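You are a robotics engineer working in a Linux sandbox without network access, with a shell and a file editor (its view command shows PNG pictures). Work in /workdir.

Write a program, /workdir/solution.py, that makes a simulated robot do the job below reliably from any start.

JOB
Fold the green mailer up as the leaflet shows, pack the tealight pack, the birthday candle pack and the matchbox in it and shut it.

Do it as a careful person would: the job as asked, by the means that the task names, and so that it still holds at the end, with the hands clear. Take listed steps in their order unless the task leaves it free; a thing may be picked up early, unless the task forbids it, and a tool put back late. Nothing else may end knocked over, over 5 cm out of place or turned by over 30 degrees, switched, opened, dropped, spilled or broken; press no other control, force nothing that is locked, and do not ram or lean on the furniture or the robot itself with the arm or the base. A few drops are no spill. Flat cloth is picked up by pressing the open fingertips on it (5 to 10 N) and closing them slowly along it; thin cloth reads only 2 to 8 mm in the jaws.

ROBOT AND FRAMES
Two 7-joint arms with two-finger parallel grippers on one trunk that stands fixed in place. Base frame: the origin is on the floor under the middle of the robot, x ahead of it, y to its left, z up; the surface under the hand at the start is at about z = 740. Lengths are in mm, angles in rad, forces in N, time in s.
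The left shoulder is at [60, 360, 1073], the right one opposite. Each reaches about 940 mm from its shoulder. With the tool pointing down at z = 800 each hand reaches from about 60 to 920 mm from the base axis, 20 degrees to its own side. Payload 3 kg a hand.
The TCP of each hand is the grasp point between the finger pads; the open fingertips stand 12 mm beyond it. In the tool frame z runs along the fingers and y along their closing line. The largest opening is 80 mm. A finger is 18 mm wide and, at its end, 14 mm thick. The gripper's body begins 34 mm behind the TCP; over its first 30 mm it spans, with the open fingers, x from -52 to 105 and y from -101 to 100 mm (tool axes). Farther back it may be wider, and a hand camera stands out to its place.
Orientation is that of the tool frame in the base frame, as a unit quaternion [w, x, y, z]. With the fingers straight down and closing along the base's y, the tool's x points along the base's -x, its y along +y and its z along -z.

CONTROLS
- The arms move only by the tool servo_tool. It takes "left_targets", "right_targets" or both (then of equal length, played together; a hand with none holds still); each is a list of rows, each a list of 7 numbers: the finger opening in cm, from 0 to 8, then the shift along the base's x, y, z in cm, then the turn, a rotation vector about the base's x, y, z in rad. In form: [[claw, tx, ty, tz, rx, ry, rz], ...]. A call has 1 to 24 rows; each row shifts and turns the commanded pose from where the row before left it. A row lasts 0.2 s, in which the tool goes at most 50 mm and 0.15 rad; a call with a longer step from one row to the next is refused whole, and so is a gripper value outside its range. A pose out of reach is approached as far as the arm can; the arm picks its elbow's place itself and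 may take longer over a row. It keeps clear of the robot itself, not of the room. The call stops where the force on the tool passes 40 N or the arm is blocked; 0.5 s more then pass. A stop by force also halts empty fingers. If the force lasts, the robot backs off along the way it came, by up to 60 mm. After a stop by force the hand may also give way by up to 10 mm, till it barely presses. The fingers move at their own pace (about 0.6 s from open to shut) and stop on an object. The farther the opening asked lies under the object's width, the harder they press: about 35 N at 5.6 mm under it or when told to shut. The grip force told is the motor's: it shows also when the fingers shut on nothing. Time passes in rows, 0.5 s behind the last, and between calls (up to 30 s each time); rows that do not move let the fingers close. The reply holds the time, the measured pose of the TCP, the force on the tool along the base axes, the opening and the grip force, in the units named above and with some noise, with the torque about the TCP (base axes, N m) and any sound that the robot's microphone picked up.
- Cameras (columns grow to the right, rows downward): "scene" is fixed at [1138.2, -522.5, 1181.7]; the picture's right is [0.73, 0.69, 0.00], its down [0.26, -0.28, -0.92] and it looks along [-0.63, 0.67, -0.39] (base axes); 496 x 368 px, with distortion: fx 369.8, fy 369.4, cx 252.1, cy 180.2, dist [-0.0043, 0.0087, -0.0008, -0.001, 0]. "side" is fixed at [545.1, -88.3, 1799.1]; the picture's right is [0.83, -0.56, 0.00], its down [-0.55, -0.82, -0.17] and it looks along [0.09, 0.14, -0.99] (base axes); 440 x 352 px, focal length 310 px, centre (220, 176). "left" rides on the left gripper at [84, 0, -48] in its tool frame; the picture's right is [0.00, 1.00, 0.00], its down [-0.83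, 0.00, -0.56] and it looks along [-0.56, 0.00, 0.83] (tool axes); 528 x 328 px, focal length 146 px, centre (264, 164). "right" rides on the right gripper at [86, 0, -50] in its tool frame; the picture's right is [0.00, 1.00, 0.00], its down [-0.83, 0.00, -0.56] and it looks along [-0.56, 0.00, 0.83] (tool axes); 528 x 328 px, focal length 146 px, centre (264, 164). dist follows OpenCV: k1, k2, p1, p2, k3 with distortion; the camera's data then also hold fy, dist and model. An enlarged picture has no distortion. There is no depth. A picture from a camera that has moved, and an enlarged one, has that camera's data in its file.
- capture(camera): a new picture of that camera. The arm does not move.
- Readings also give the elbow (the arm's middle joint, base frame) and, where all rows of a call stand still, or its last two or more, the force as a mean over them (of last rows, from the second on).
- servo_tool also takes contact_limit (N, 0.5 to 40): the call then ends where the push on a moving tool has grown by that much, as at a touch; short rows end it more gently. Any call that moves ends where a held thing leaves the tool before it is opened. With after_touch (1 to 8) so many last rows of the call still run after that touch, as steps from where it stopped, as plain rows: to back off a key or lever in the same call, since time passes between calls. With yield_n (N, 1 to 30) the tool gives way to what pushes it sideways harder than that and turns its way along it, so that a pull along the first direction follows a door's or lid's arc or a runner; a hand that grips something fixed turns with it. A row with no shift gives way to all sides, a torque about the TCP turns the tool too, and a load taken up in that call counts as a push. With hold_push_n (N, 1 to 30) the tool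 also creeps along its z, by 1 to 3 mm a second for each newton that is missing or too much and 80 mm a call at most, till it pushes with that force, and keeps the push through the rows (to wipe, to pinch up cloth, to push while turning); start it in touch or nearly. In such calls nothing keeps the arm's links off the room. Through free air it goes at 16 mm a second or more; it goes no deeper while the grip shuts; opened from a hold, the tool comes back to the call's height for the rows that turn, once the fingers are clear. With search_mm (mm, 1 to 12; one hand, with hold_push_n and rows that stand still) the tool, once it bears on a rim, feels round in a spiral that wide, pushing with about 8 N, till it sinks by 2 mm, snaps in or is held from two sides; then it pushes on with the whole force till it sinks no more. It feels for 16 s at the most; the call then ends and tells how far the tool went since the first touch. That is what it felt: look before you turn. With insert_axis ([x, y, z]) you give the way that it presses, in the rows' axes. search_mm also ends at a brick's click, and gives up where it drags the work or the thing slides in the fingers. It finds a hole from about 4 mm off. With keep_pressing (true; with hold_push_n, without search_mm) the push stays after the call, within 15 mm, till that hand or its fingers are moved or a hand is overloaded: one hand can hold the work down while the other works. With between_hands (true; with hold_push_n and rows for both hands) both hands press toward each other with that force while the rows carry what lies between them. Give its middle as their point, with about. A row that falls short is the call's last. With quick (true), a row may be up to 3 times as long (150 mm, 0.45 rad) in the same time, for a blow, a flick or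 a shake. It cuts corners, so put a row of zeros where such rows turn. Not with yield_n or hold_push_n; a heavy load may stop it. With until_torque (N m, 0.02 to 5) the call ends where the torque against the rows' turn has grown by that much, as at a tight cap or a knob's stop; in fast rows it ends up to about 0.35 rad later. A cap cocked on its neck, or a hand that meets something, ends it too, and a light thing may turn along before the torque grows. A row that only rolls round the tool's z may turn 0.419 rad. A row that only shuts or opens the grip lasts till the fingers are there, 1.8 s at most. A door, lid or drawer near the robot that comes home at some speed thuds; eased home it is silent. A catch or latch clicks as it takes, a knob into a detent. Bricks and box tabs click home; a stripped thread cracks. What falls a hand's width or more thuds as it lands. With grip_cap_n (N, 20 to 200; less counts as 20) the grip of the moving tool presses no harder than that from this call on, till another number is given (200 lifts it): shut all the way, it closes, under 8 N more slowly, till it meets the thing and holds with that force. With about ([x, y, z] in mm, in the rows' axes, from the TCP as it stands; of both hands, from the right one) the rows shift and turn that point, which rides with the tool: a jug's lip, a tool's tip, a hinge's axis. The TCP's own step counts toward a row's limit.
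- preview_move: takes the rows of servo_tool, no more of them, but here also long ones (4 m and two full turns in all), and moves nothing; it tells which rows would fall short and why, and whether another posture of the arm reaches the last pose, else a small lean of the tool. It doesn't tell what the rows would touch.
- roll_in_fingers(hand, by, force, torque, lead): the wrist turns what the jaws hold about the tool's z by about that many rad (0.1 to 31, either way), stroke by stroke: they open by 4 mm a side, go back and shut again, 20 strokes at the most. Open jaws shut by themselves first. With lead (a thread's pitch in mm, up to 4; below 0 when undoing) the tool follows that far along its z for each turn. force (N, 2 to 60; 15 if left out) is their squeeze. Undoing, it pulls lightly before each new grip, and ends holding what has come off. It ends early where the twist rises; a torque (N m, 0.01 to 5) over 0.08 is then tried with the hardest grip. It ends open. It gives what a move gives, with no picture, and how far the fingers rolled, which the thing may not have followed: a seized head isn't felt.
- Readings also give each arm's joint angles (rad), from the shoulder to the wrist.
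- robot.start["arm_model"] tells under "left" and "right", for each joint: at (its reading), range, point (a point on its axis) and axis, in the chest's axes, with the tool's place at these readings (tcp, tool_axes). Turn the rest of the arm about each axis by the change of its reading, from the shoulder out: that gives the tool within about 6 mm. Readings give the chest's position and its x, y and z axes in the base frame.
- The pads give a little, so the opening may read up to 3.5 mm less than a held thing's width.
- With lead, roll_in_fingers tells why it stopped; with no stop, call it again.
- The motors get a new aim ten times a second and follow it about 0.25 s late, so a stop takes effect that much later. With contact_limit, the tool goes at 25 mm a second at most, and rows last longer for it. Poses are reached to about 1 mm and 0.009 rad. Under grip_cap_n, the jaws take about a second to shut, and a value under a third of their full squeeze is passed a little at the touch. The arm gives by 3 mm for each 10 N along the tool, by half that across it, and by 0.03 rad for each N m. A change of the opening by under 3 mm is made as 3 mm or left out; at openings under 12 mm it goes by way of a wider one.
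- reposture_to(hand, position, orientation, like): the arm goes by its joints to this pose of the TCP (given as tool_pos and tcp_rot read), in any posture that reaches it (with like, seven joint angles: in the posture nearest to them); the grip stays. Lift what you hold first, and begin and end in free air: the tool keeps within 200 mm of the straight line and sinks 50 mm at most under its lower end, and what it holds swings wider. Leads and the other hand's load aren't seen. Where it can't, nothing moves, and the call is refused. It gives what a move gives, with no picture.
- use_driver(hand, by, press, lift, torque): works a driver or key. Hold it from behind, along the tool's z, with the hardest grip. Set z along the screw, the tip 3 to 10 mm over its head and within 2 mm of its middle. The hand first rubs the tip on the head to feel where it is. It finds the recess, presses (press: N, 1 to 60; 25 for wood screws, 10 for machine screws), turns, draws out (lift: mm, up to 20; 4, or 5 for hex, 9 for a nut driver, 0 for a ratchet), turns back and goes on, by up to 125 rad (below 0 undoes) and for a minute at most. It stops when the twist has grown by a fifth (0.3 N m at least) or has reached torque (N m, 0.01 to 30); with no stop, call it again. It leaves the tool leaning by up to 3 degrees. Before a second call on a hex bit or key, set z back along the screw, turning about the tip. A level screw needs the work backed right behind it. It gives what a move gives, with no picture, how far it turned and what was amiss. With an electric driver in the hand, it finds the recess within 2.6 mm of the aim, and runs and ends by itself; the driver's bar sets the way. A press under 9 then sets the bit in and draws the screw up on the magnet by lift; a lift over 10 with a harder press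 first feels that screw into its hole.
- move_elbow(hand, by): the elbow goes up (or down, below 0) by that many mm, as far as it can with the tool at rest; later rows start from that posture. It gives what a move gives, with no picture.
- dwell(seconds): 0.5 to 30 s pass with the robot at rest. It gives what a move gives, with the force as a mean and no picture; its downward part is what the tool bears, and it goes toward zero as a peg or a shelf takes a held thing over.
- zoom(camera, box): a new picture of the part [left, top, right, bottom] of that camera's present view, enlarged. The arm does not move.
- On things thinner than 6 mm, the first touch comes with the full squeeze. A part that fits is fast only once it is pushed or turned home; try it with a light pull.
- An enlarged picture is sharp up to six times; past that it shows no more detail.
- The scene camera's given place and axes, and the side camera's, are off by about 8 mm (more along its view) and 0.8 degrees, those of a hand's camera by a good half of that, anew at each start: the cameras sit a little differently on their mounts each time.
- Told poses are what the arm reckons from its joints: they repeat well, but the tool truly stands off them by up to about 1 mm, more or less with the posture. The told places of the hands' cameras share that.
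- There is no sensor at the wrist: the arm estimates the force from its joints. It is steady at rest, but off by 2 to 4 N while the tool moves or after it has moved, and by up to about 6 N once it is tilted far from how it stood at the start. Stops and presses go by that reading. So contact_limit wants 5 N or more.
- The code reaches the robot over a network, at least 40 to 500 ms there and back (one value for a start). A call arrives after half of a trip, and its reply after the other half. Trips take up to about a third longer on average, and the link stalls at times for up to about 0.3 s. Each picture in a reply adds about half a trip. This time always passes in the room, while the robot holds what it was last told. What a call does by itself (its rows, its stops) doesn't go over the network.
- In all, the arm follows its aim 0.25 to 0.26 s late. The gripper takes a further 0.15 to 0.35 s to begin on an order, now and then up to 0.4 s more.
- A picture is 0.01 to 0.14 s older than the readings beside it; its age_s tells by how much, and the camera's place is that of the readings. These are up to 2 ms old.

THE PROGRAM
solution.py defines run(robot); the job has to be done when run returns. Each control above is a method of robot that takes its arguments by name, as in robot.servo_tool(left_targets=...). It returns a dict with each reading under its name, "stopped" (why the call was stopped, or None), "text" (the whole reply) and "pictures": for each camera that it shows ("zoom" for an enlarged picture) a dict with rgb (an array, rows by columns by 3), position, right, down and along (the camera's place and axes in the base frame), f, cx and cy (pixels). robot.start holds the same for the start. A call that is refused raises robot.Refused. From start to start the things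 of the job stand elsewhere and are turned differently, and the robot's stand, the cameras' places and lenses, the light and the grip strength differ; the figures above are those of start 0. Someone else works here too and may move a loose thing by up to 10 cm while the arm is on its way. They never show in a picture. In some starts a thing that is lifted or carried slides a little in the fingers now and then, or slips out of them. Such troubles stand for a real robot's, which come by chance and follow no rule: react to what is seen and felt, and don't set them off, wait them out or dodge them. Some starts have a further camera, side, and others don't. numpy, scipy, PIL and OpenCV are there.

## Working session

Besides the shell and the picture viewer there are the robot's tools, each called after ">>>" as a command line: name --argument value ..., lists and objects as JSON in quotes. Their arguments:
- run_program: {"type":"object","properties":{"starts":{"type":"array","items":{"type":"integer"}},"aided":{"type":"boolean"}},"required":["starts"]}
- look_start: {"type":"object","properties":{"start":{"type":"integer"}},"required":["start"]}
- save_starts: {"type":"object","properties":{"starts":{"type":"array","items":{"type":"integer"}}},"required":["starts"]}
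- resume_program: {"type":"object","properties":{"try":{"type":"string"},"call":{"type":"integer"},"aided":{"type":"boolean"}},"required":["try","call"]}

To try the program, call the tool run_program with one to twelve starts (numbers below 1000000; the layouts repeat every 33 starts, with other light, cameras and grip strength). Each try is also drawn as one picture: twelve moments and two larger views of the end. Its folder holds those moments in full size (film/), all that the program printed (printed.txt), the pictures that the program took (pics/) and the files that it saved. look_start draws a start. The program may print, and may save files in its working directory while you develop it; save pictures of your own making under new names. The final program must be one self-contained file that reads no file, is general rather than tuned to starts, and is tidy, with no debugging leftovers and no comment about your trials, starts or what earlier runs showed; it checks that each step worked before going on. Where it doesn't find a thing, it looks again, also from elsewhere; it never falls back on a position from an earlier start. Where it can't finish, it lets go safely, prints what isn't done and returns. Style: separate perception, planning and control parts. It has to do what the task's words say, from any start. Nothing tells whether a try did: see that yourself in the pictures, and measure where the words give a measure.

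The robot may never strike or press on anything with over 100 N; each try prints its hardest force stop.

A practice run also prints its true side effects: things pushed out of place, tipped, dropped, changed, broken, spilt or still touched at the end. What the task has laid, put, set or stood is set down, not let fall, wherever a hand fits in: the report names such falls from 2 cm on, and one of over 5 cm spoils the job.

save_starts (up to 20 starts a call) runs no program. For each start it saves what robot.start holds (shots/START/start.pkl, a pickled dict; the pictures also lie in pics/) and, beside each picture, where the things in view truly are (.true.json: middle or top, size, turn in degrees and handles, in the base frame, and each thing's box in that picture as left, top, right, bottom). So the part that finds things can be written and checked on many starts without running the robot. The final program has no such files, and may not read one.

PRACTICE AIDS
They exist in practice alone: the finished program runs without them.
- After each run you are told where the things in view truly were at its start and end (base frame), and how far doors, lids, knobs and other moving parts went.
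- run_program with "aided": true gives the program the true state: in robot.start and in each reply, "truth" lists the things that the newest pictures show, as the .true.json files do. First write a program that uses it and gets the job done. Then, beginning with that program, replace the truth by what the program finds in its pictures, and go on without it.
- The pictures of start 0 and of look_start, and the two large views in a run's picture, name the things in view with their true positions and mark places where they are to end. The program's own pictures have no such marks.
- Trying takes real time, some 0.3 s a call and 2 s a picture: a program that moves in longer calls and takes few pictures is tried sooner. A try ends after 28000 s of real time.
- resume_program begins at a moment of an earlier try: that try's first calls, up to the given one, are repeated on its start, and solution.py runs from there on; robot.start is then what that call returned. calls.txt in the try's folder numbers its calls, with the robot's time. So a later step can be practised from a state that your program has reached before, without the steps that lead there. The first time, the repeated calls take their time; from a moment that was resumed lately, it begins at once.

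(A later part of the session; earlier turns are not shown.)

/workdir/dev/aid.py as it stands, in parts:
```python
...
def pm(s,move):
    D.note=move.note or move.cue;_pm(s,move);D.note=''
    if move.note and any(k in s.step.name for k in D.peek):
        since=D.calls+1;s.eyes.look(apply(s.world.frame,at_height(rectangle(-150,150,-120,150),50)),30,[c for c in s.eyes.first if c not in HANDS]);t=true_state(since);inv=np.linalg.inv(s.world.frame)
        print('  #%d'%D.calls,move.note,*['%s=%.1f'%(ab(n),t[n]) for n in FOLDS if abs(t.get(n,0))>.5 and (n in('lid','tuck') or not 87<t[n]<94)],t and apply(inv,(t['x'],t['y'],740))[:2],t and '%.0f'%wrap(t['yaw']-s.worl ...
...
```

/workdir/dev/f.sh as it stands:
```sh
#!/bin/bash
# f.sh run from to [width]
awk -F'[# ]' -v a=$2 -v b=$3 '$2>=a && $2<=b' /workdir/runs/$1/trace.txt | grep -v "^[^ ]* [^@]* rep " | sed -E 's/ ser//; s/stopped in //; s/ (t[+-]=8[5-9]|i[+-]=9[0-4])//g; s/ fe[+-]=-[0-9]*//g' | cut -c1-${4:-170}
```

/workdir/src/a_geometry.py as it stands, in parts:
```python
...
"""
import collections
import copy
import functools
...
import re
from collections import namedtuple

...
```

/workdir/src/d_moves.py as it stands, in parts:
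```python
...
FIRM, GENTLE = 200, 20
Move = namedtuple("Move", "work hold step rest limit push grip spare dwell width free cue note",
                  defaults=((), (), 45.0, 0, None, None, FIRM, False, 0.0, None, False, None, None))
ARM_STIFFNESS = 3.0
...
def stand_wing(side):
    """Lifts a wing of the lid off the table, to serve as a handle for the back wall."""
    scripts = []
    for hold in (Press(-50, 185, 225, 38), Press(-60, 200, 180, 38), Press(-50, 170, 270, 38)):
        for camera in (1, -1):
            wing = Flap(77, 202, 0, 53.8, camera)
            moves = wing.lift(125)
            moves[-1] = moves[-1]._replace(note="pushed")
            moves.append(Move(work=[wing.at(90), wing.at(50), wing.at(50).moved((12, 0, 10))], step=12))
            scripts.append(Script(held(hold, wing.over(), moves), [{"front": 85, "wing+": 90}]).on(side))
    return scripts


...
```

>>> run_program --starts '[995,996,997,1002,1008,992]' --aided true

```text
start 995: the program ran to its end; ended at 1108 s after 708 calls; force stops 0; side effects: none; picture: runs/110_start995/film.png
truly, at the start (base frame, mm): green mailer middle [492.0, -276.0, 741.0], turned -43.0 degrees; tealight pack middle [375.0, -638.0, 749.0], turned -75.0 degrees; green mailer inside top [495.0, -273.0, 743.0], turned -43.0 degrees; birthday candle pack middle [414.0, -515.0, 748.0], turned 151.0 degrees; matchbox middle [376.0, -435.0, 748.0], turned -15.0 degrees; green mailer left lid wing middle [542.0, -73.0, 741.0], turned to 0.0 degrees (shut 90.0, open 0.0); green mailer left back ear middle [472.0, -134.0, 741.0], turned to 0.0 degrees (shut 90.0, open 0.0); green mailer left wall top middle [377.0, -169.0, 741.0], turned to 0.0 degrees (shut 90.0, open 0.0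); green mailer left inner wall middle [351.0, -145.0, 741.0], turned to 0.0 degrees (shut 90.0, open 0.0); green mailer left outer wall middle [403.0, -194.0, 741.0], turned to -0.0 degrees (shut 90.0, open 0.0); green mailer lid middle [615.0, -142.0, 741.0], turned to -0.0 degrees (shut 90.0, open 0.0); green mailer back wall middle [555.0, -208.0, 741.0], turned to -0.0 degrees (shut 90.0, open 0.0); green mailer right front ear middle [513.0, -417.0, 741.0], turned to -0.0 degrees (shut 90.0, open 0.0); green mailer tuck flap middle [674.0, -79.0, 741.0], turned to -0.0 degrees (shut 90.0, open 0.0); green mailer front wall middle [431.0, -343.0, 741.0], turned to 0.0 degrees (shut 90.0, open 0.0); green mailer left front ear middle [350.0, -267.0, 741.0], turned to -0.0 degrees (shut 90.0, open 0.0)
truly, at the end (base frame, mm): green mailer middle [558.0, -63.0, 741.0], turned -99.0 degrees; tealight pack middle [555.0, -86.0, 752.0], turned 171.0 degrees; green mailer inside top [562.0, -63.0, 743.0], turned -99.0 degrees; birthday candle pack middle [564.0, -39.0, 751.0], turned -10.0 degrees; matchbox middle [550.0, -85.0, 770.0], turned 171.0 degrees; green mailer lid middle [558.0, -63.0, 804.0], turned to 91.3 degrees (shut 90.0, open 0.0); green mailer right wall top middle [544.0, -147.0, 807.0], turned to 87.7 degrees (shut 90.0, open 0.0); green mailer left wall top middle [571.0, 21.0, 807.0], turned to 88.5 degrees (shut 90.0, open 0.0); green mailer front wall middle [499.0, -53.0, 774.0], turned to 89.5 degrees (shut 90.0, open 0.0); green mailer tuck flap middle [502.0, -54.0, 773.0], turned to 88.3 degrees (shut 90.0, open 0.0); green mailer right lid wing middle [546.0, -139.0, 780.0], turned to 89.1 degrees (shut 90.0, open 0.0); green mailer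 left lid wing middle [571.0, 13.0, 780.0], turned to 89.0 degrees (shut 90.0, open 0.0); green mailer back wall middle [615.0, -72.0, 774.0], turned to 90.9 degrees (shut 90.0, open 0.0); green mailer right inner wall middle [545.0, -143.0, 775.0], turned to 91.7 degrees (shut 90.0, open 0.0); green mailer left inner wall middle [571.0, 18.0, 775.0], turned to 90.9 degrees (shut 90.0, open 0.0); green mailer right outer wall middle [544.0, -150.0, 774.0], turned to 89.6 degrees (shut 90.0, open 0.0)
truly, parts that move: green mailer left lid wing turns from 90 (shut) to 0 (open) degrees: 0 at the start, 0 to 145.1 on the way, 89 at the end; green mailer left back ear turns from 90 (shut) to 0 (open) degrees: 0 at the start, -9 to 132.2 on the way, 89.5 at the end; green mailer left wall top turns from 90 (shut) to 0 (open) degrees: 0 at the start, -2.8 to 90.9 on the way, 88.5 at the end; green mailer left inner wall turns from 90 (shut) to 0 (open) degrees: 0 at the start, -2.5 to 130.1 on the way, 90.9 at the end; green mailer left outer wall turns from 90 (shut) to 0 (open) degrees: -0 at the start, -0 to 90.4 on the way, 89.6 at the end; green mailer lid turns from 90 (shut) to 0 (open) degrees: -0 at the start, -39 to 91.5 on the way, 91.3 at the end; green mailer back wall turns from 90 (shut) to 0 (open) degrees: -0 at the start, -0.3 to 104.7 on the way, 90.9 at the end; green mailer right front ear turns from 90 (shut) to 0 (open) degrees: -0 at the start, -27.8 to 135.2 on the way, 89.5 at the end
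4 cams e0.1,0.8,0.0
The mailer is folded, packed and shut.

start 996: the program ran to its end; ended at 1110 s after 737 calls; force stops 0; side effects: none; picture: runs/110_start996/film.png
truly, at the start (base frame, mm): green mailer middle [420.0, -220.0, 741.0], turned -75.0 degrees; tealight pack middle [364.0, -437.0, 749.0], turned -87.0 degrees; green mailer inside top [424.0, -219.0, 743.0], turned -75.0 degrees; birthday candle pack middle [401.0, -577.0, 748.0], turned -57.0 degrees; matchbox middle [500.0, -509.0, 748.0], turned -112.0 degrees; green mailer right inner wall middle [470.0, -405.0, 741.0], turned to 0.0 degrees (shut 90.0, open 0.0); green mailer right wall top middle [461.0, -371.0, 741.0], turned to 0.0 degrees (shut 90.0, open 0.0); green mailer right outer wall middle [451.0, -337.0, 741.0], turned to -0.0 degrees (shut 90.0, open 0.0); green mailer left back ear middle [478.0, -89.0, 741.0], turned to 0.0 degrees (shut 90.0, open 0.0); green mailer left lid wing middle [569.0, -75.0, 741.0], turned to 0.0 degrees (shut 90.0, open 0.0); green mailer right front ear middle [362.0, -351.0, 741.0], turned to -0.0 degrees (shut 90.0, open 0.0); green mailer left wall top middle [379.0, -68.0, 741.0], turned to 0.0 degrees (shut 90.0, open 0.0); green mailer left inner wall middle [370.0, -34.0, 741.0], turned to 0.0 degrees (shut 90.0, open 0.0); green mailer right back ear middle [536.0, -304.0, 741.0], turned to 0.0 degrees (shut 90.0, open 0.0); green mailer left outer wall middle [389.0, -103.0, 741.0], turned to -0.0 degrees (shut 90.0, open 0.0); green mailer lid middle [595.0, -173.0, 741.0], turned to -0.0 degrees (shut 90.0, open 0.0)
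truly, at the end (base frame, mm): tealight pack middle [563.0, -82.0, 752.0], turned 172.0 degrees; green mailer inside top [568.0, -60.0, 743.0], turned -98.0 degrees; birthday candle pack middle [571.0, -38.0, 751.0], turned 172.0 degrees; matchbox middle [558.0, -83.0, 770.0], turned -7.0 degrees; green mailer lid middle [565.0, -60.0, 804.0], turned to 91.3 degrees (shut 90.0, open 0.0); green mailer right wall top middle [552.0, -144.0, 807.0], turned to 87.3 degrees (shut 90.0, open 0.0); green mailer left wall top middle [577.0, 24.0, 807.0], turned to 87.0 degrees (shut 90.0, open 0.0); green mailer front wall middle [506.0, -51.0, 774.0], turned to 89.4 degrees (shut 90.0, open 0.0); green mailer tuck flap middle [509.0, -52.0, 773.0], turned to 88.3 degrees (shut 90.0, open 0.0); green mailer right lid wing middle [554.0, -136.0, 780.0], turned to 89.1 degrees (shut 90.0, open 0.0); green mailer left lid wing middle [577.0, 16.0, 780.0], turned to 89.9 degrees (shut 90.0, open 0.0); green mailer back wall middle [622.0, -68.0, 774.0], turned to 91.0 degrees (shut 90.0, open 0.0); green mailer right inner wall middle [553.0, -140.0, 775.0], turned to 92.0 degrees (shut 90.0, open 0.0); green mailer left inner wall middle [577.0, 21.0, 775.0], turned to 92.4 degrees (shut 90.0, open 0.0); green mailer right outer wall middle [551.0, -147.0, 774.0], turned to 89.6 degrees (shut 90.0, open 0.0); green mailer left outer wall middle [578.0, 28.0, 774.0], turned to 89.6 degrees (shut 90.0, open 0.0)
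truly, parts that move: green mailer right inner wall turns from 90 (shut) to 0 (open) degrees: 0 at the start, 0 to 130.5 on the way, 92 at the end; green mailer right wall top turns from 90 (shut) to 0 (open) degrees: 0 at the start, -0.3 to 91.6 on the way, 87.3 at the end; green mailer right outer wall turns from 90 (shut) to 0 (open) degrees: -0 at the start, -0 to 90.5 on the way, 89.6 at the end; green mailer left back ear turns from 90 (shut) to 0 (open) degrees: 0 at the start, -5.2 to 133.2 on the way, 89.5 at the end; green mailer left lid wing turns from 90 (shut) to 0 (open) degrees: 0 at the start, 0 to 152.9 on the way, 89.9 at the end; green mailer right front ear turns from 90 (shut) to 0 (open) degrees: -0 at the start, -23.9 to 148.5 on the way, 89.5 at the end; green mailer left wall top turns from 90 (shut) to 0 (open) degrees: 0 at the start, -1 to 90.3 on the way, 87 at the end; green mailer left inner wall turns from 90 (shut) to 0 (open) degrees: 0 at the start, 0 to 130.1 on the way, 92.4 at the end
4 cams e0.0,0.1,0.0
#675 tuck flap r1.0 ok0.60W e-1,-2,0 tuck=71
The mailer is folded, packed and shut.

start 997: the program ran to its end; ended at 1004 s after 713 calls; force stops 0; side effects: none; picture: runs/110_start997/film.png
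truly, at the start (base frame, mm): green mailer middle [618.0, 115.0, 741.0], turned -6.0 degrees; tealight pack middle [586.0, -100.0, 749.0], turned -86.0 degrees; green mailer inside top [618.0, 119.0, 743.0], turned -6.0 degrees; birthday candle pack middle [727.0, -175.0, 748.0], turned 139.0 degrees; matchbox middle [750.0, -105.0, 748.0], turned -24.0 degrees; green mailer left back ear middle [517.0, 216.0, 741.0], turned to 0.0 degrees (shut 90.0, open 0.0); green mailer left lid wing middle [537.0, 307.0, 741.0], turned to 0.0 degrees (shut 90.0, open 0.0); green mailer back wall middle [628.0, 206.0, 741.0], turned to -0.0 degrees (shut 90.0, open 0.0); green mailer left outer wall middle [498.0, 128.0, 741.0], turned to -0.0 degrees (shut 90.0, open 0.0); green mailer left wall top middle [462.0, 132.0, 741.0], turned to 0.0 degrees (shut 90.0, open 0.0); green mailer lid middle [637.0, 295.0, 741.0], turned to -0.0 degrees (shut 90.0, open 0.0); green mailer left inner wall middle [427.0, 135.0, 741.0], turned to 0.0 degrees (shut 90.0, open 0.0); green mailer tuck flap middle [646.0, 381.0, 741.0], turned to -0.0 degrees (shut 90.0, open 0.0); green mailer left front ear middle [498.0, 37.0, 741.0], turned to -0.0 degrees (shut 90.0, open 0.0); green mailer right lid wing middle [738.0, 285.0, 741.0], turned to 0.0 degrees (shut 90.0, open 0.0); green mailer right back ear middle [738.0, 193.0, 741.0], turned to 0.0 degrees (shut 90.0, open 0.0)
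truly, at the end (base frame, mm): green mailer middle [550.0, 50.0, 741.0], turned -81.0 degrees; tealight pack middle [555.0, 27.0, 752.0], turned -172.0 degrees; green mailer inside top [554.0, 50.0, 743.0], turned -81.0 degrees; birthday candle pack middle [552.0, 73.0, 751.0], turned 9.0 degrees; matchbox middle [551.0, 26.0, 770.0], turned -172.0 degrees; green mailer lid middle [550.0, 50.0, 804.0], turned to 91.2 degrees (shut 90.0, open 0.0); green mailer left wall top middle [537.0, 134.0, 807.0], turned to 87.0 degrees (shut 90.0, open 0.0); green mailer right wall top middle [563.0, -35.0, 807.0], turned to 88.1 degrees (shut 90.0, open 0.0); green mailer front wall middle [491.0, 41.0, 774.0], turned to 89.3 degrees (shut 90.0, open 0.0); green mailer tuck flap middle [494.0, 41.0, 773.0], turned to 88.5 degrees (shut 90.0, open 0.0); green mailer left lid wing middle [539.0, 126.0, 780.0], turned to 89.1 degrees (shut 90.0, open 0.0); green mailer right lid wing middle [562.0, -26.0, 780.0], turned to 90.9 degrees (shut 90.0, open 0.0); green mailer back wall middle [608.0, 58.0, 774.0], turned to 91.1 degrees (shut 90.0, open 0.0); green mailer left inner wall middle [538.0, 130.0, 775.0], turned to 92.4 degrees (shut 90.0, open 0.0); green mailer right inner wall middle [562.0, -31.0, 775.0], turned to 91.2 degrees (shut 90.0, open 0.0); green mailer left outer wall middle [537.0, 137.0, 774.0], turned to 89.6 degrees (shut 90.0, open 0.0)
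truly, parts that move: green mailer left back ear turns from 90 (shut) to 0 (open) degrees: 0 at the start, -10.3 to 133.6 on the way, 89.5 at the end; green mailer left lid wing turns from 90 (shut) to 0 (open) degrees: 0 at the start, 0 to 151.4 on the way, 89.1 at the end; green mailer back wall turns from 90 (shut) to 0 (open) degrees: -0 at the start, -0 to 105.8 on the way, 91.1 at the end; green mailer left outer wall turns from 90 (shut) to 0 (open) degrees: -0 at the start, -0 to 90.4 on the way, 89.6 at the end; green mailer left wall top turns from 90 (shut) to 0 (open) degrees: 0 at the start, -1.2 to 90.8 on the way, 87 at the end; green mailer lid turns from 90 (shut) to 0 (open) degrees: -0 at the start, -40.4 to 91.5 on the way, 91.2 at the end; green mailer left inner wall turns from 90 (shut) to 0 (open) degrees: 0 at the start, 0 to 131 on the way, 92.4 at the end; green mailer tuck flap turns from 90 (shut) to 0 (open) degrees: -0 at the start, -11.2 to 131.4 on the way, 88.5 at the end
4 cams e0.7,-0.4,-0.2
The mailer is folded, packed and shut.

start 1002: the program ran to its end; ended at 1100 s after 729 calls; force stops 0; side effects: none; picture: runs/110_start1002/film.png
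truly, at the start (base frame, mm): green mailer middle [474.0, 53.0, 741.0], turned -48.0 degrees; tealight pack middle [685.0, -155.0, 749.0], turned -35.0 degrees; green mailer inside top [477.0, 56.0, 743.0], turned -48.0 degrees; birthday candle pack middle [821.0, -38.0, 748.0], turned -87.0 degrees; matchbox middle [796.0, -203.0, 748.0], turned 54.0 degrees; green mailer right inner wall middle [603.0, -90.0, 741.0], turned to 0.0 degrees (shut 90.0, open 0.0); green mailer right wall top middle [579.0, -63.0, 741.0], turned to 0.0 degrees (shut 90.0, open 0.0); green mailer right front ear middle [481.0, -90.0, 741.0], turned to -0.0 degrees (shut 90.0, open 0.0); green mailer lid middle [609.0, 175.0, 741.0], turned to -0.0 degrees (shut 90.0, open 0.0); green mailer left lid wing middle [542.0, 250.0, 741.0], turned to 0.0 degrees (shut 90.0, open 0.0); green mailer back wall middle [542.0, 115.0, 741.0], turned to -0.0 degrees (shut 90.0, open 0.0); green mailer right outer wall middle [555.0, -37.0, 741.0], turned to -0.0 degrees (shut 90.0, open 0.0); green mailer left back ear middle [467.0, 196.0, 741.0], turned to 0.0 degrees (shut 90.0, open 0.0); green mailer tuck flap middle [673.0, 232.0, 741.0], turned to -0.0 degrees (shut 90.0, open 0.0); green mailer right lid wing middle [677.0, 100.0, 741.0], turned to 0.0 degrees (shut 90.0, open 0.0); green mailer left outer wall middle [393.0, 143.0, 741.0], turned to -0.0 degrees (shut 90.0, open 0.0)
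truly, at the end (base frame, mm): green mailer middle [557.0, 89.0, 741.0], turned -85.0 degrees; tealight pack middle [562.0, 65.0, 752.0], turned -175.0 degrees; green mailer inside top [561.0, 89.0, 743.0], turned -85.0 degrees; birthday candle pack middle [556.0, 115.0, 751.0], turned -175.0 degrees; matchbox middle [555.0, 66.0, 770.0], turned 4.0 degrees; green mailer lid middle [557.0, 89.0, 804.0], turned to 91.3 degrees (shut 90.0, open 0.0); green mailer left wall top middle [550.0, 174.0, 807.0], turned to 87.8 degrees (shut 90.0, open 0.0); green mailer right wall top middle [564.0, 4.0, 807.0], turned to 88.0 degrees (shut 90.0, open 0.0); green mailer front wall middle [498.0, 84.0, 774.0], turned to 89.4 degrees (shut 90.0, open 0.0); green mailer tuck flap middle [501.0, 84.0, 773.0], turned to 88.3 degrees (shut 90.0, open 0.0); green mailer left lid wing middle [551.0, 166.0, 780.0], turned to 89.1 degrees (shut 90.0, open 0.0); green mailer right lid wing middle [564.0, 12.0, 780.0], turned to 90.5 degrees (shut 90.0, open 0.0); green mailer back wall middle [615.0, 94.0, 774.0], turned to 90.9 degrees (shut 90.0, open 0.0); green mailer left inner wall middle [550.0, 170.0, 775.0], turned to 91.6 degrees (shut 90.0, open 0.0); green mailer right inner wall middle [564.0, 8.0, 775.0], turned to 91.3 degrees (shut 90.0, open 0.0); green mailer left outer wall middle [549.0, 177.0, 774.0], turned to 89.6 degrees (shut 90.0, open 0.0)
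truly, parts that move: green mailer right inner wall turns from 90 (shut) to 0 (open) degrees: 0 at the start, 0 to 131.1 on the way, 91.3 at the end; green mailer right wall top turns from 90 (shut) to 0 (open) degrees: 0 at the start, -1.2 to 91.5 on the way, 88 at the end; green mailer right front ear turns from 90 (shut) to 0 (open) degrees: -0 at the start, -27.8 to 134.9 on the way, 89.5 at the end; green mailer lid turns from 90 (shut) to 0 (open) degrees: -0 at the start, -38.7 to 91.5 on the way, 91.3 at the end; green mailer left lid wing turns from 90 (shut) to 0 (open) degrees: 0 at the start, 0 to 145.6 on the way, 89.1 at the end; green mailer back wall turns from 90 (shut) to 0 (open) degrees: -0 at the start, -0 to 105.1 on the way, 90.9 at the end; green mailer right outer wall turns from 90 (shut) to 0 (open) degrees: -0 at the start, -0.1 to 90.4 on the way, 89.6 at the end; green mailer left back ear turns from 90 (shut) to 0 (open) degrees: 0 at the start, -8.7 to 134.5 on the way, 89.5 at the end
4 cams e-0.3,1.4,-0.0
The mailer is folded, packed and shut.

start 1008: the program ran to its end; ended at 1088 s after 779 calls; force stops 0; side effects: none; picture: runs/110_start1008/film.png
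truly, at the start (base frame, mm): green mailer middle [499.0, 202.0, 741.0], turned -39.0 degrees; tealight pack middle [554.0, -24.0, 749.0], turned -74.0 degrees; green mailer inside top [501.0, 205.0, 743.0], turned -39.0 degrees; birthday candle pack middle [787.0, 79.0, 748.0], turned 155.0 degrees; matchbox middle [714.0, -40.0, 748.0], turned 54.0 degrees; green mailer right front ear middle [527.0, 61.0, 741.0], turned to -0.0 degrees (shut 90.0, open 0.0); green mailer left lid wing middle [536.0, 406.0, 741.0], turned to 0.0 degrees (shut 90.0, open 0.0); green mailer lid middle [614.0, 342.0, 741.0], turned to -0.0 degrees (shut 90.0, open 0.0); green mailer tuck flap middle [669.0, 408.0, 741.0], turned to -0.0 degrees (shut 90.0, open 0.0); green mailer left back ear middle [470.0, 342.0, 741.0], turned to 0.0 degrees (shut 90.0, open 0.0); green mailer back wall middle [557.0, 272.0, 741.0], turned to -0.0 degrees (shut 90.0, open 0.0); green mailer front wall middle [441.0, 131.0, 741.0], turned to 0.0 degrees (shut 90.0, open 0.0); green mailer right wall top middle [620.0, 102.0, 741.0], turned to 0.0 degrees (shut 90.0, open 0.0); green mailer right outer wall middle [592.0, 125.0, 741.0], turned to -0.0 degrees (shut 90.0, open 0.0); green mailer right inner wall middle [647.0, 80.0, 741.0], turned to 0.0 degrees (shut 90.0, open 0.0); green mailer right lid wing middle [692.0, 278.0, 741.0], turned to 0.0 degrees (shut 90.0, open 0.0)
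truly, at the end (base frame, mm): green mailer middle [559.0, 59.0, 741.0], turned -87.0 degrees; tealight pack middle [561.0, 37.0, 752.0], turned -176.0 degrees; green mailer inside top [563.0, 59.0, 743.0], turned -87.0 degrees; birthday candle pack middle [557.0, 82.0, 751.0], turned -175.0 degrees; matchbox middle [553.0, 35.0, 770.0], turned -176.0 degrees; green mailer lid middle [559.0, 59.0, 804.0], turned to 91.4 degrees (shut 90.0, open 0.0); green mailer left wall top middle [554.0, 144.0, 807.0], turned to 88.7 degrees (shut 90.0, open 0.0); green mailer right wall top middle [564.0, -27.0, 807.0], turned to 89.7 degrees (shut 90.0, open 0.0); green mailer front wall middle [500.0, 55.0, 774.0], turned to 89.5 degrees (shut 90.0, open 0.0); green mailer tuck flap middle [503.0, 55.0, 773.0], turned to 88.2 degrees (shut 90.0, open 0.0); green mailer left lid wing middle [555.0, 136.0, 780.0], turned to 89.1 degrees (shut 90.0, open 0.0); green mailer right lid wing middle [564.0, -18.0, 780.0], turned to 91.4 degrees (shut 90.0, open 0.0); green mailer back wall middle [617.0, 62.0, 774.0], turned to 90.9 degrees (shut 90.0, open 0.0); green mailer left inner wall middle [554.0, 140.0, 775.0], turned to 90.7 degrees (shut 90.0, open 0.0); green mailer right inner wall middle [564.0, -23.0, 775.0], turned to 89.6 degrees (shut 90.0, open 0.0); green mailer left outer wall middle [554.0, 147.0, 774.0], turned to 89.6 degrees (shut 90.0, open 0.0)
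truly, parts that move: green mailer right front ear turns from 90 (shut) to 0 (open) degrees: -0 at the start, -24.2 to 134 on the way, 89.5 at the end; green mailer left lid wing turns from 90 (shut) to 0 (open) degrees: 0 at the start, 0 to 146.4 on the way, 89.1 at the end; green mailer lid turns from 90 (shut) to 0 (open) degrees: -0 at the start, -40.6 to 91.5 on the way, 91.4 at the end; green mailer tuck flap turns from 90 (shut) to 0 (open) degrees: -0 at the start, -11.4 to 131.6 on the way, 88.2 at the end; green mailer left back ear turns from 90 (shut) to 0 (open) degrees: 0 at the start, -7.6 to 129.8 on the way, 89.5 at the end; green mailer back wall turns from 90 (shut) to 0 (open) degrees: -0 at the start, -0 to 99.7 on the way, 90.9 at the end; green mailer front wall turns from 90 (shut) to 0 (open) degrees: 0 at the start, 0 to 146.8 on the way, 89.5 at the end; green mailer right wall top turns from 90 (shut) to 0 (open) degrees: 0 at the start, -0.4 to 91 on the way, 89.7 at the end
4 cams e0.9,0.5,0.2
#521 pack tealight r1.0 a[-0.  0.] c[0. 0.] ok0.58W e0,2,0 IN 23,1,3,90 true [24.   0.9 12. ]
The mailer is folded, packed and shut.

start 992: the program ran to its end; ended at 1294 s after 787 calls; force stops 1, the hardest at 40 N; side effects: none; picture: runs/110_start992/film.png
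truly, at the start (base frame, mm): green mailer middle [551.0, 177.0, 741.0], turned 125.0 degrees; tealight pack middle [676.0, -90.0, 749.0], turned 76.0 degrees; green mailer inside top [548.0, 175.0, 743.0], turned 125.0 degrees; birthday candle pack middle [767.0, -154.0, 748.0], turned -30.0 degrees; matchbox middle [852.0, 100.0, 748.0], turned 120.0 degrees; green mailer left lid wing middle [461.0, -11.0, 741.0], turned to 0.0 degrees (shut 90.0, open 0.0); green mailer front wall middle [625.0, 230.0, 741.0], turned to 0.0 degrees (shut 90.0, open 0.0); green mailer right front ear middle [560.0, 320.0, 741.0], turned to -0.0 degrees (shut 90.0, open 0.0); green mailer left back ear middle [542.0, 34.0, 741.0], turned to 0.0 degrees (shut 90.0, open 0.0); green mailer right outer wall middle [481.0, 276.0, 741.0], turned to -0.0 degrees (shut 90.0, open 0.0); green mailer left front ear middle [689.0, 139.0, 741.0], turned to -0.0 degrees (shut 90.0, open 0.0); green mailer right wall top middle [460.0, 305.0, 741.0], turned to -0.0 degrees (shut 90.0, open 0.0); green mailer tuck flap middle [333.0, 22.0, 741.0], turned to -0.0 degrees (shut 90.0, open 0.0); green mailer left inner wall middle [662.0, 21.0, 741.0], turned to 0.0 degrees (shut 90.0, open 0.0); green mailer lid middle [403.0, 72.0, 741.0], turned to -0.0 degrees (shut 90.0, open 0.0); green mailer right inner wall middle [439.0, 334.0, 741.0], turned to 0.0 degrees (shut 90.0, open 0.0)
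truly, at the end (base frame, mm): green mailer middle [557.0, 91.0, 741.0], turned -86.0 degrees; tealight pack middle [561.0, 67.0, 752.0], turned 3.0 degrees; green mailer inside top [561.0, 92.0, 743.0], turned -86.0 degrees; birthday candle pack middle [557.0, 117.0, 751.0], turned -177.0 degrees; matchbox middle [555.0, 67.0, 770.0], turned -177.0 degrees; green mailer lid middle [558.0, 91.0, 804.0], turned to 91.4 degrees (shut 90.0, open 0.0); green mailer right wall top middle [563.0, 6.0, 807.0], turned to 88.0 degrees (shut 90.0, open 0.0); green mailer left wall top middle [552.0, 176.0, 807.0], turned to 87.8 degrees (shut 90.0, open 0.0); green mailer front wall middle [498.0, 88.0, 774.0], turned to 89.4 degrees (shut 90.0, open 0.0); green mailer tuck flap middle [501.0, 88.0, 773.0], turned to 88.1 degrees (shut 90.0, open 0.0); green mailer right lid wing middle [564.0, 15.0, 780.0], turned to 90.0 degrees (shut 90.0, open 0.0); green mailer left lid wing middle [553.0, 169.0, 780.0], turned to 89.1 degrees (shut 90.0, open 0.0); green mailer back wall middle [616.0, 95.0, 774.0], turned to 90.8 degrees (shut 90.0, open 0.0); green mailer right inner wall middle [563.0, 10.0, 775.0], turned to 91.4 degrees (shut 90.0, open 0.0); green mailer left inner wall middle [552.0, 173.0, 775.0], turned to 91.5 degrees (shut 90.0, open 0.0); green mailer right outer wall middle [563.0, 3.0, 774.0], turned to 89.6 degrees (shut 90.0, open 0.0)
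truly, parts that move: green mailer left lid wing turns from 90 (shut) to 0 (open) degrees: 0 at the start, 0 to 150.6 on the way, 89.1 at the end; green mailer front wall turns from 90 (shut) to 0 (open) degrees: 0 at the start, 0 to 148.4 on the way, 89.4 at the end; green mailer right front ear turns from 90 (shut) to 0 (open) degrees: -0 at the start, -27.8 to 135 on the way, 89.5 at the end; green mailer left back ear turns from 90 (shut) to 0 (open) degrees: 0 at the start, -5.8 to 131.8 on the way, 89.5 at the end; green mailer right outer wall turns from 90 (shut) to 0 (open) degrees: -0 at the start, -1.5 to 90.4 on the way, 89.6 at the end; green mailer left front ear turns from 90 (shut) to 0 (open) degrees: -0 at the start, -27.8 to 151.9 on the way, 89.5 at the end; green mailer right wall top turns from 90 (shut) to 0 (open) degrees: -0 at the start, -0.9 to 91.2 on the way, 88 at the end; green mailer tuck flap turns from 90 (shut) to 0 (open) degrees: -0 at the start, -10.6 to 131.3 on the way, 88.1 at the end
4 cams e-1.2,-0.6,0.1
  STOP #599 stopped in row 3 (left hand): the force on the tool passed its limit at 40 N (the readings are from 
The mailer is folded, packed and shut.
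```

```bash
cd /workdir && dev/f.sh 110_start992 596 602 190; grep -c "move" runs/110_start992/steps.txt; grep -n "note=\|\"note\"\| note" src/*.py | wc -l; awk 'length>125' src/*.py | wc -l; awk 'length>120' src/*.py | wc -l; python3 -m pyflakes --version 2>&1 | head -1; grep -n "collections\." src/*.py
```

```text
#597 move matchbox lid=-9 w-=86 @-0.5,0.6,0.5,z0 l(170,311,36.2)w0.0 f(-0,-0,1)
#598 move matchbox lifted lid=-9 w-=86 @-0.5,0.6,0.5,z0 l(171,311,30.4)w0.0 f(-1,-1,6)
#599 move matchbox lid=-9 w-=86 @-0.5,0.6,0.5,z0 l(163,311,30.4)w10.0 f(-1,-0,1) row 3 (left hand): the force on the tool passed i
#600 move matchbox lid=-9 w-=86 @-0.6,0.6,0.5,z0 l(-17,313,30.3)w0.4 f(3,-0,6)
#601 move matchbox lid=-9 w-=86 @-0.6,0.6,0.5,z0 l(-26,313,30.3)w0.4 f(2,-0,5)
#602 move matchbox lid=-9 w-=86 @-0.6,0.5,0.5,z0 l(-26,313,60.1)w0.0 f(1,-1,-0)
2
26
22
54
python3.13: No module named pyflakes
src/g_job.py:18:        attempts = collections.Counter()
```

View /workdir/runs/110_start992/film.png

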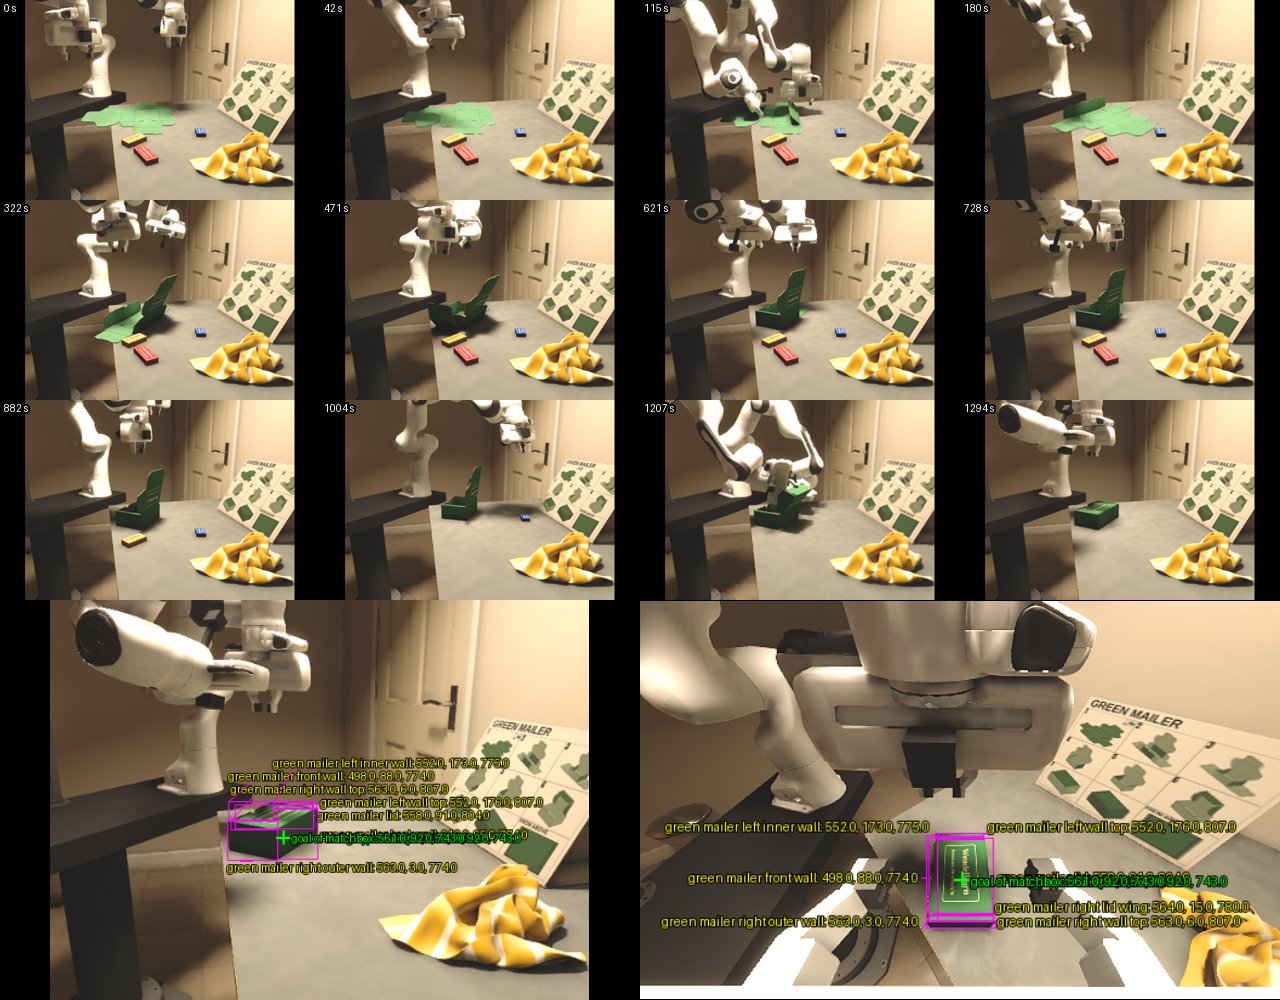

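```bash
cd /workdir && cp -r src src_bak_110 && python - <<'EOF'
import re
p='/workdir/src/d_moves.py';s=open(p).read()
s=s.replace('''            moves[-1] = moves[-1]._replace(note="pushed")\n''','')
s=re.sub(r',\s*note="[^"]*"','',s)
s=s.replace('width free cue note",','width free cue",').replace('None, False, None, None))','None, False, None))')
open(p,'w').write(s)
p='/workdir/dev/aid.py';s=open(p).read()
s=s.replace('D.note=move.note or move.cue','D.note=move.cue').replace('if move.note and any','if 0 and any');open(p,'w').write(s)
p='/workdir/src/a_geometry.py';s=open(p).read()
s=s.replace('import collections\n','').replace('from collections import namedtuple','from collections import Counter, namedtuple');open(p,'w').write(s)
p='/workdir/src/g_job.py';s=open(p).read()
s=s.replace('collections.Counter()','Counter()');open(p,'w').write(s)
EOF
grep -n "note" src/*.py; grep -n "#" src/*.py | grep -v "# ---" | cut -c1-170; awk 'length>120 {print FILENAME":"FNR":"$0}' src/*.py | sed 's/src\/\(.\)_\(.\)[a-z]*.py/\1\2/'
```

```text
src/c_perception.py:2:# Things are found by their colour, in pictures that are laid over each other on
src/c_perception.py:3:# the table; then the outlines of their models are fitted to all pictures at once.
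src/c_perception.py:13:COLOURS = {  # votes from -1 to 1, by how much redder and bluer than the table a pixel is
src/c_perception.py:319:        if "ear" in name:  # An ear shows against the table only while it stands out.
src/d_moves.py:2:# A step is a script for a working hand and a holding hand, written in the
src/d_moves.py:3:# mailer frame for the side of positive x and mirrored for the other.
src/d_moves.py:309:EAR_POKES = {  # by the ear's angle: the heading of the wrist and its lean
src/e_steps.py:139:    # A wing that stands up is in the way of the working hand, so its side is left to the last.
src/f_control.py:62:            # Card that springs from between the fingers or against them is no harm: both hands take up their aims again.
src/g_job.py:29:    # -- looking
src/g_job.py:120:    # -- acting
ba:6:    + [(-34, 0, -52, 22), (-34, 0, -70, 22), (94, 0, -62, 22), (58, 0, -80, 22), (0, 0, -125, 48), (0, 0, -165, 48)], float)
ba:12:    fingers = [(0, side * (pose.w / 2 + y), z, r) for side in (1, -1) for y, z, r in ((7, 2, 11), (8, -12, 12), (15, -26, 15))]
ba:46:            (330, 0, 60), (280, 0, 60), (230, 0, 60), (180, 25, 58), (135, 58, 50), (90, 85, 42), (55, 92, 40), (0, 55, 56))]
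cp:175:        seen = (sample(view.free, probes) > 0.9).all(1) & (sample(view.glare, probes)[:, 0] * (sample(votes, probes)[:, 0] < 0) < 0.5)
cp:277:        state = {**state, name: max(values, key=lambda value: merit({**state, name: value}) - 4 * abs(value - first[name]))}
cp:307:    return {"x": around(state["x"], shift, step), "y": around(state["y"], shift, step), "yaw": around(state["yaw"], angle, step / 2)}
cp:350:              + row(200, [(-175, -110)], [(-70, -20)], 0.08) + row(105, [], [(-200, 200)], 0.12) + row(8, [], [(-200, 200)], 0.12))
dm:20:        moves = [m._replace(work=[p.mirrored() for p in m.work], hold=[p.mirrored() for p in m.hold]) for m in self.moves]
dm:60:        return not poses or clearance(np.vstack([hand_balls(pose) for pose in poses]), spatial.cKDTree(self.card)).min() > 10
dm:121:        return [Move(hold=[self.touching.moved(UP * 4)], step=12), Move(hold=[self.touching.moved(-UP * self.sink)], step=1.5)]
dm:152:        return [Move(hold=[self.grip.opened(60)], step=12), Move(hold=[self.grip], rest=4), Move(hold=[self.grip.moved(-UP)])]
dm:159:    return WallGrip(lambda angle, w: pinching({"front": angle}, "front", x, -116, 270 - lean, camera, w), folds["front"])
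dm:176:        point = self.hinge + heading(self.out) * (radius * c + CARD / 2 * s - feed) + UP * (CARD / 2 * (1 - c) + radius * s)
dm:265:        moves = [Move(work=[grip.opened(40).backed(45)]), Move(work=[grip.opened(40)], step=12), Move(work=[grip], rest=4),
dm:303:                 Move(work=[grip(back, ramp(back, (90, -15), (155, -42)), 30) for back in spaced(145, 90, 10)], step=12),
dm:327:    holds = [flap_holder(x) for x in (-170, -205)] if first else [front_grip(folds, -60, 40, camera) for camera in (-1, 1)]
dm:420:    for gate, lean, flip in itertools.product(((190 * side, -40), (230 * side, -70), (110 * side, -160)), (0, 6), (0, 180)):
dm:437:        scripts.append(Script(carry(size[1], [], grip.under(origin), [at_level(leaving, CARRY_HEIGHT)], leaving), [folds]))
dm:490:        scripts.append(Script(held(rim_holder(lean), grip(folds["tuck"], 60).backed(50), moves), [walled(folds)]).on(side))
dm:511:        return roof(lid, ramp(lid, (-14, 132), (38, 124), (55, 119), (70, 107)), ramp(lid, (15, 40), (38, 38), (56, 33), (70, 30)),
dm:540:            Move(work=[astride.opened(w) for w in spaced(80, astride.w, 5)] + [astride.towards(lowered(lid), 0.5)], step=4),
dm:557:    return [Script(held(rim_holder(lean), first, moves + homing), [walled(folds)]).on(side) for lean in (78, 70) for side in "+-"]
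ep:42:        covers = np.concatenate([balls[:, :, links], np.zeros(balls[:, :, links, :1].shape) + arm.radius[links, None]], 3)
ep:63:        effort = [np.abs(found[role][0][:, 0] - now[hands[role]]).max(1) + np.abs(found[role][0][:, 0, 2]) for role in roles]
ep:95:            plans = [self.assess(script, frame, room, dict(zip(("work", "hold"), order)), now) for order in (HANDS, HANDS[::-1])]
ep:133:            route = self.search({hand: stops[hand] + [q + d for q in stops[hand][:2] for d in SIDESTEPS] for hand in HANDS})
es:54:            apart = spatial.cKDTree(np.vstack([self.fixed, ROBOT_STAND])[:, :2]).query(cells, distance_upper_bound=20)[0] > 20
es:58:            top = apply(self.frame @ on_table(there["x"], there["y"], there["yaw"]), at_height(footprint(other.size), 0))
es:63:            floors = [(lambda cells: within(cells) > 12, CARD)] + [upon(*item) for item in self.packed.items() if item[0] != pack]
es:83:    return [Step("stand the front wall up", lambda world: fold_front(world.mailer), {"front": 85}, lambda f: f["front"] > 70)]
es:88:    return [Step("stand a wing up", lambda world: stand_wing(side), {wing: 63}, lambda f: f[wing] > 45 or f["back"] > 25),
es:89:            Step("stand the back wall up", lambda world: fold_back(side, world.mailer), {"back": 79, "lid": -11, wing: 47},
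es:112:    return Step("pack the " + pack.name, lambda world: stow(pack.size, world.origin(pack), SLOTS[pack], world.mailer), {},
es:122:            Step("fold the tuck flap", lambda world: bend_tuck(world.mailer), {"tuck": 68, "lid": -19}, lambda f: f["tuck"] > 42),
es:183:        return all(self.free(way[i], (max(self.margins[0], min(4 * i, 11)), self.margins[1])) for i in reversed(range(len(way))))
es:190:        cost = ((np.hypot(grid[:, 0], grid[:, 1]) - 570) / 50) ** 2 + (grid[:, 1] / 110) ** 2 + (askew / 20) ** 2 + away / 100
es:216:                if not len(leg) or not self.planner.choose(slide_step("", leg).scripts(world), world.frame, self.room, self.now, 0.3):
es:227:            plan = self.planner.choose(step.scripts(world), world.frame, world.without(step.pack).room(), self.now, GOOD_SCORE)
es:289:        headings = [math.degrees(math.atan2(y - state["y"], x - state["x"])) - world.mailer["yaw"] for x, y in SHOULDERS]
fc:48:            stopped = self.servo({hand: self.rows(hand, path[:ROWS_PER_CALL]) for hand, path in steps.items()}, **options)
fc:62:            # Card that springs from between the fingers or against them is no harm: both hands take up their aims again.
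fc:166:        points = np.vstack([points[::1 + len(points) // 60] + d for d in np.vstack([np.eye(3), -np.eye(3)[:2]]) * margin])
gj:66:        self.travel(self.planner.route(self.control.joints(), {hand: self.planner.parks[hand][0] for hand in HANDS}) or [])
gj:79:        outlines = [apply(frame_of(state), at_height(footprint(pack.size), 0))[:, :2] for pack, state in self.world.packs.items()]
gj:80:        self.world = self.world._replace(fixed=np.vstack([find_leaflet(wide), find_cloth(wide, self.world.table, outlines)]))
gj:108:                views = past_mailer(self.eyes.look(pack_points(pack, state), 25) + views, mailer, state["z"] + pack.size[2])
gj:126:            plan = self.planner.choose(step.scripts(world), world.frame, world.without(step.pack).room(), self.control.joints())
gj:186:        elif self.follow({"work": move.work, "hold": move.hold}, step=move.step, rest=move.rest, carrying=bool(move.width),
gj:219:        self.load = np.linalg.inv(rigid(taking.R, taking.p)) @ self.correction @ frame_of(self.world.packs[self.step.pack])
```

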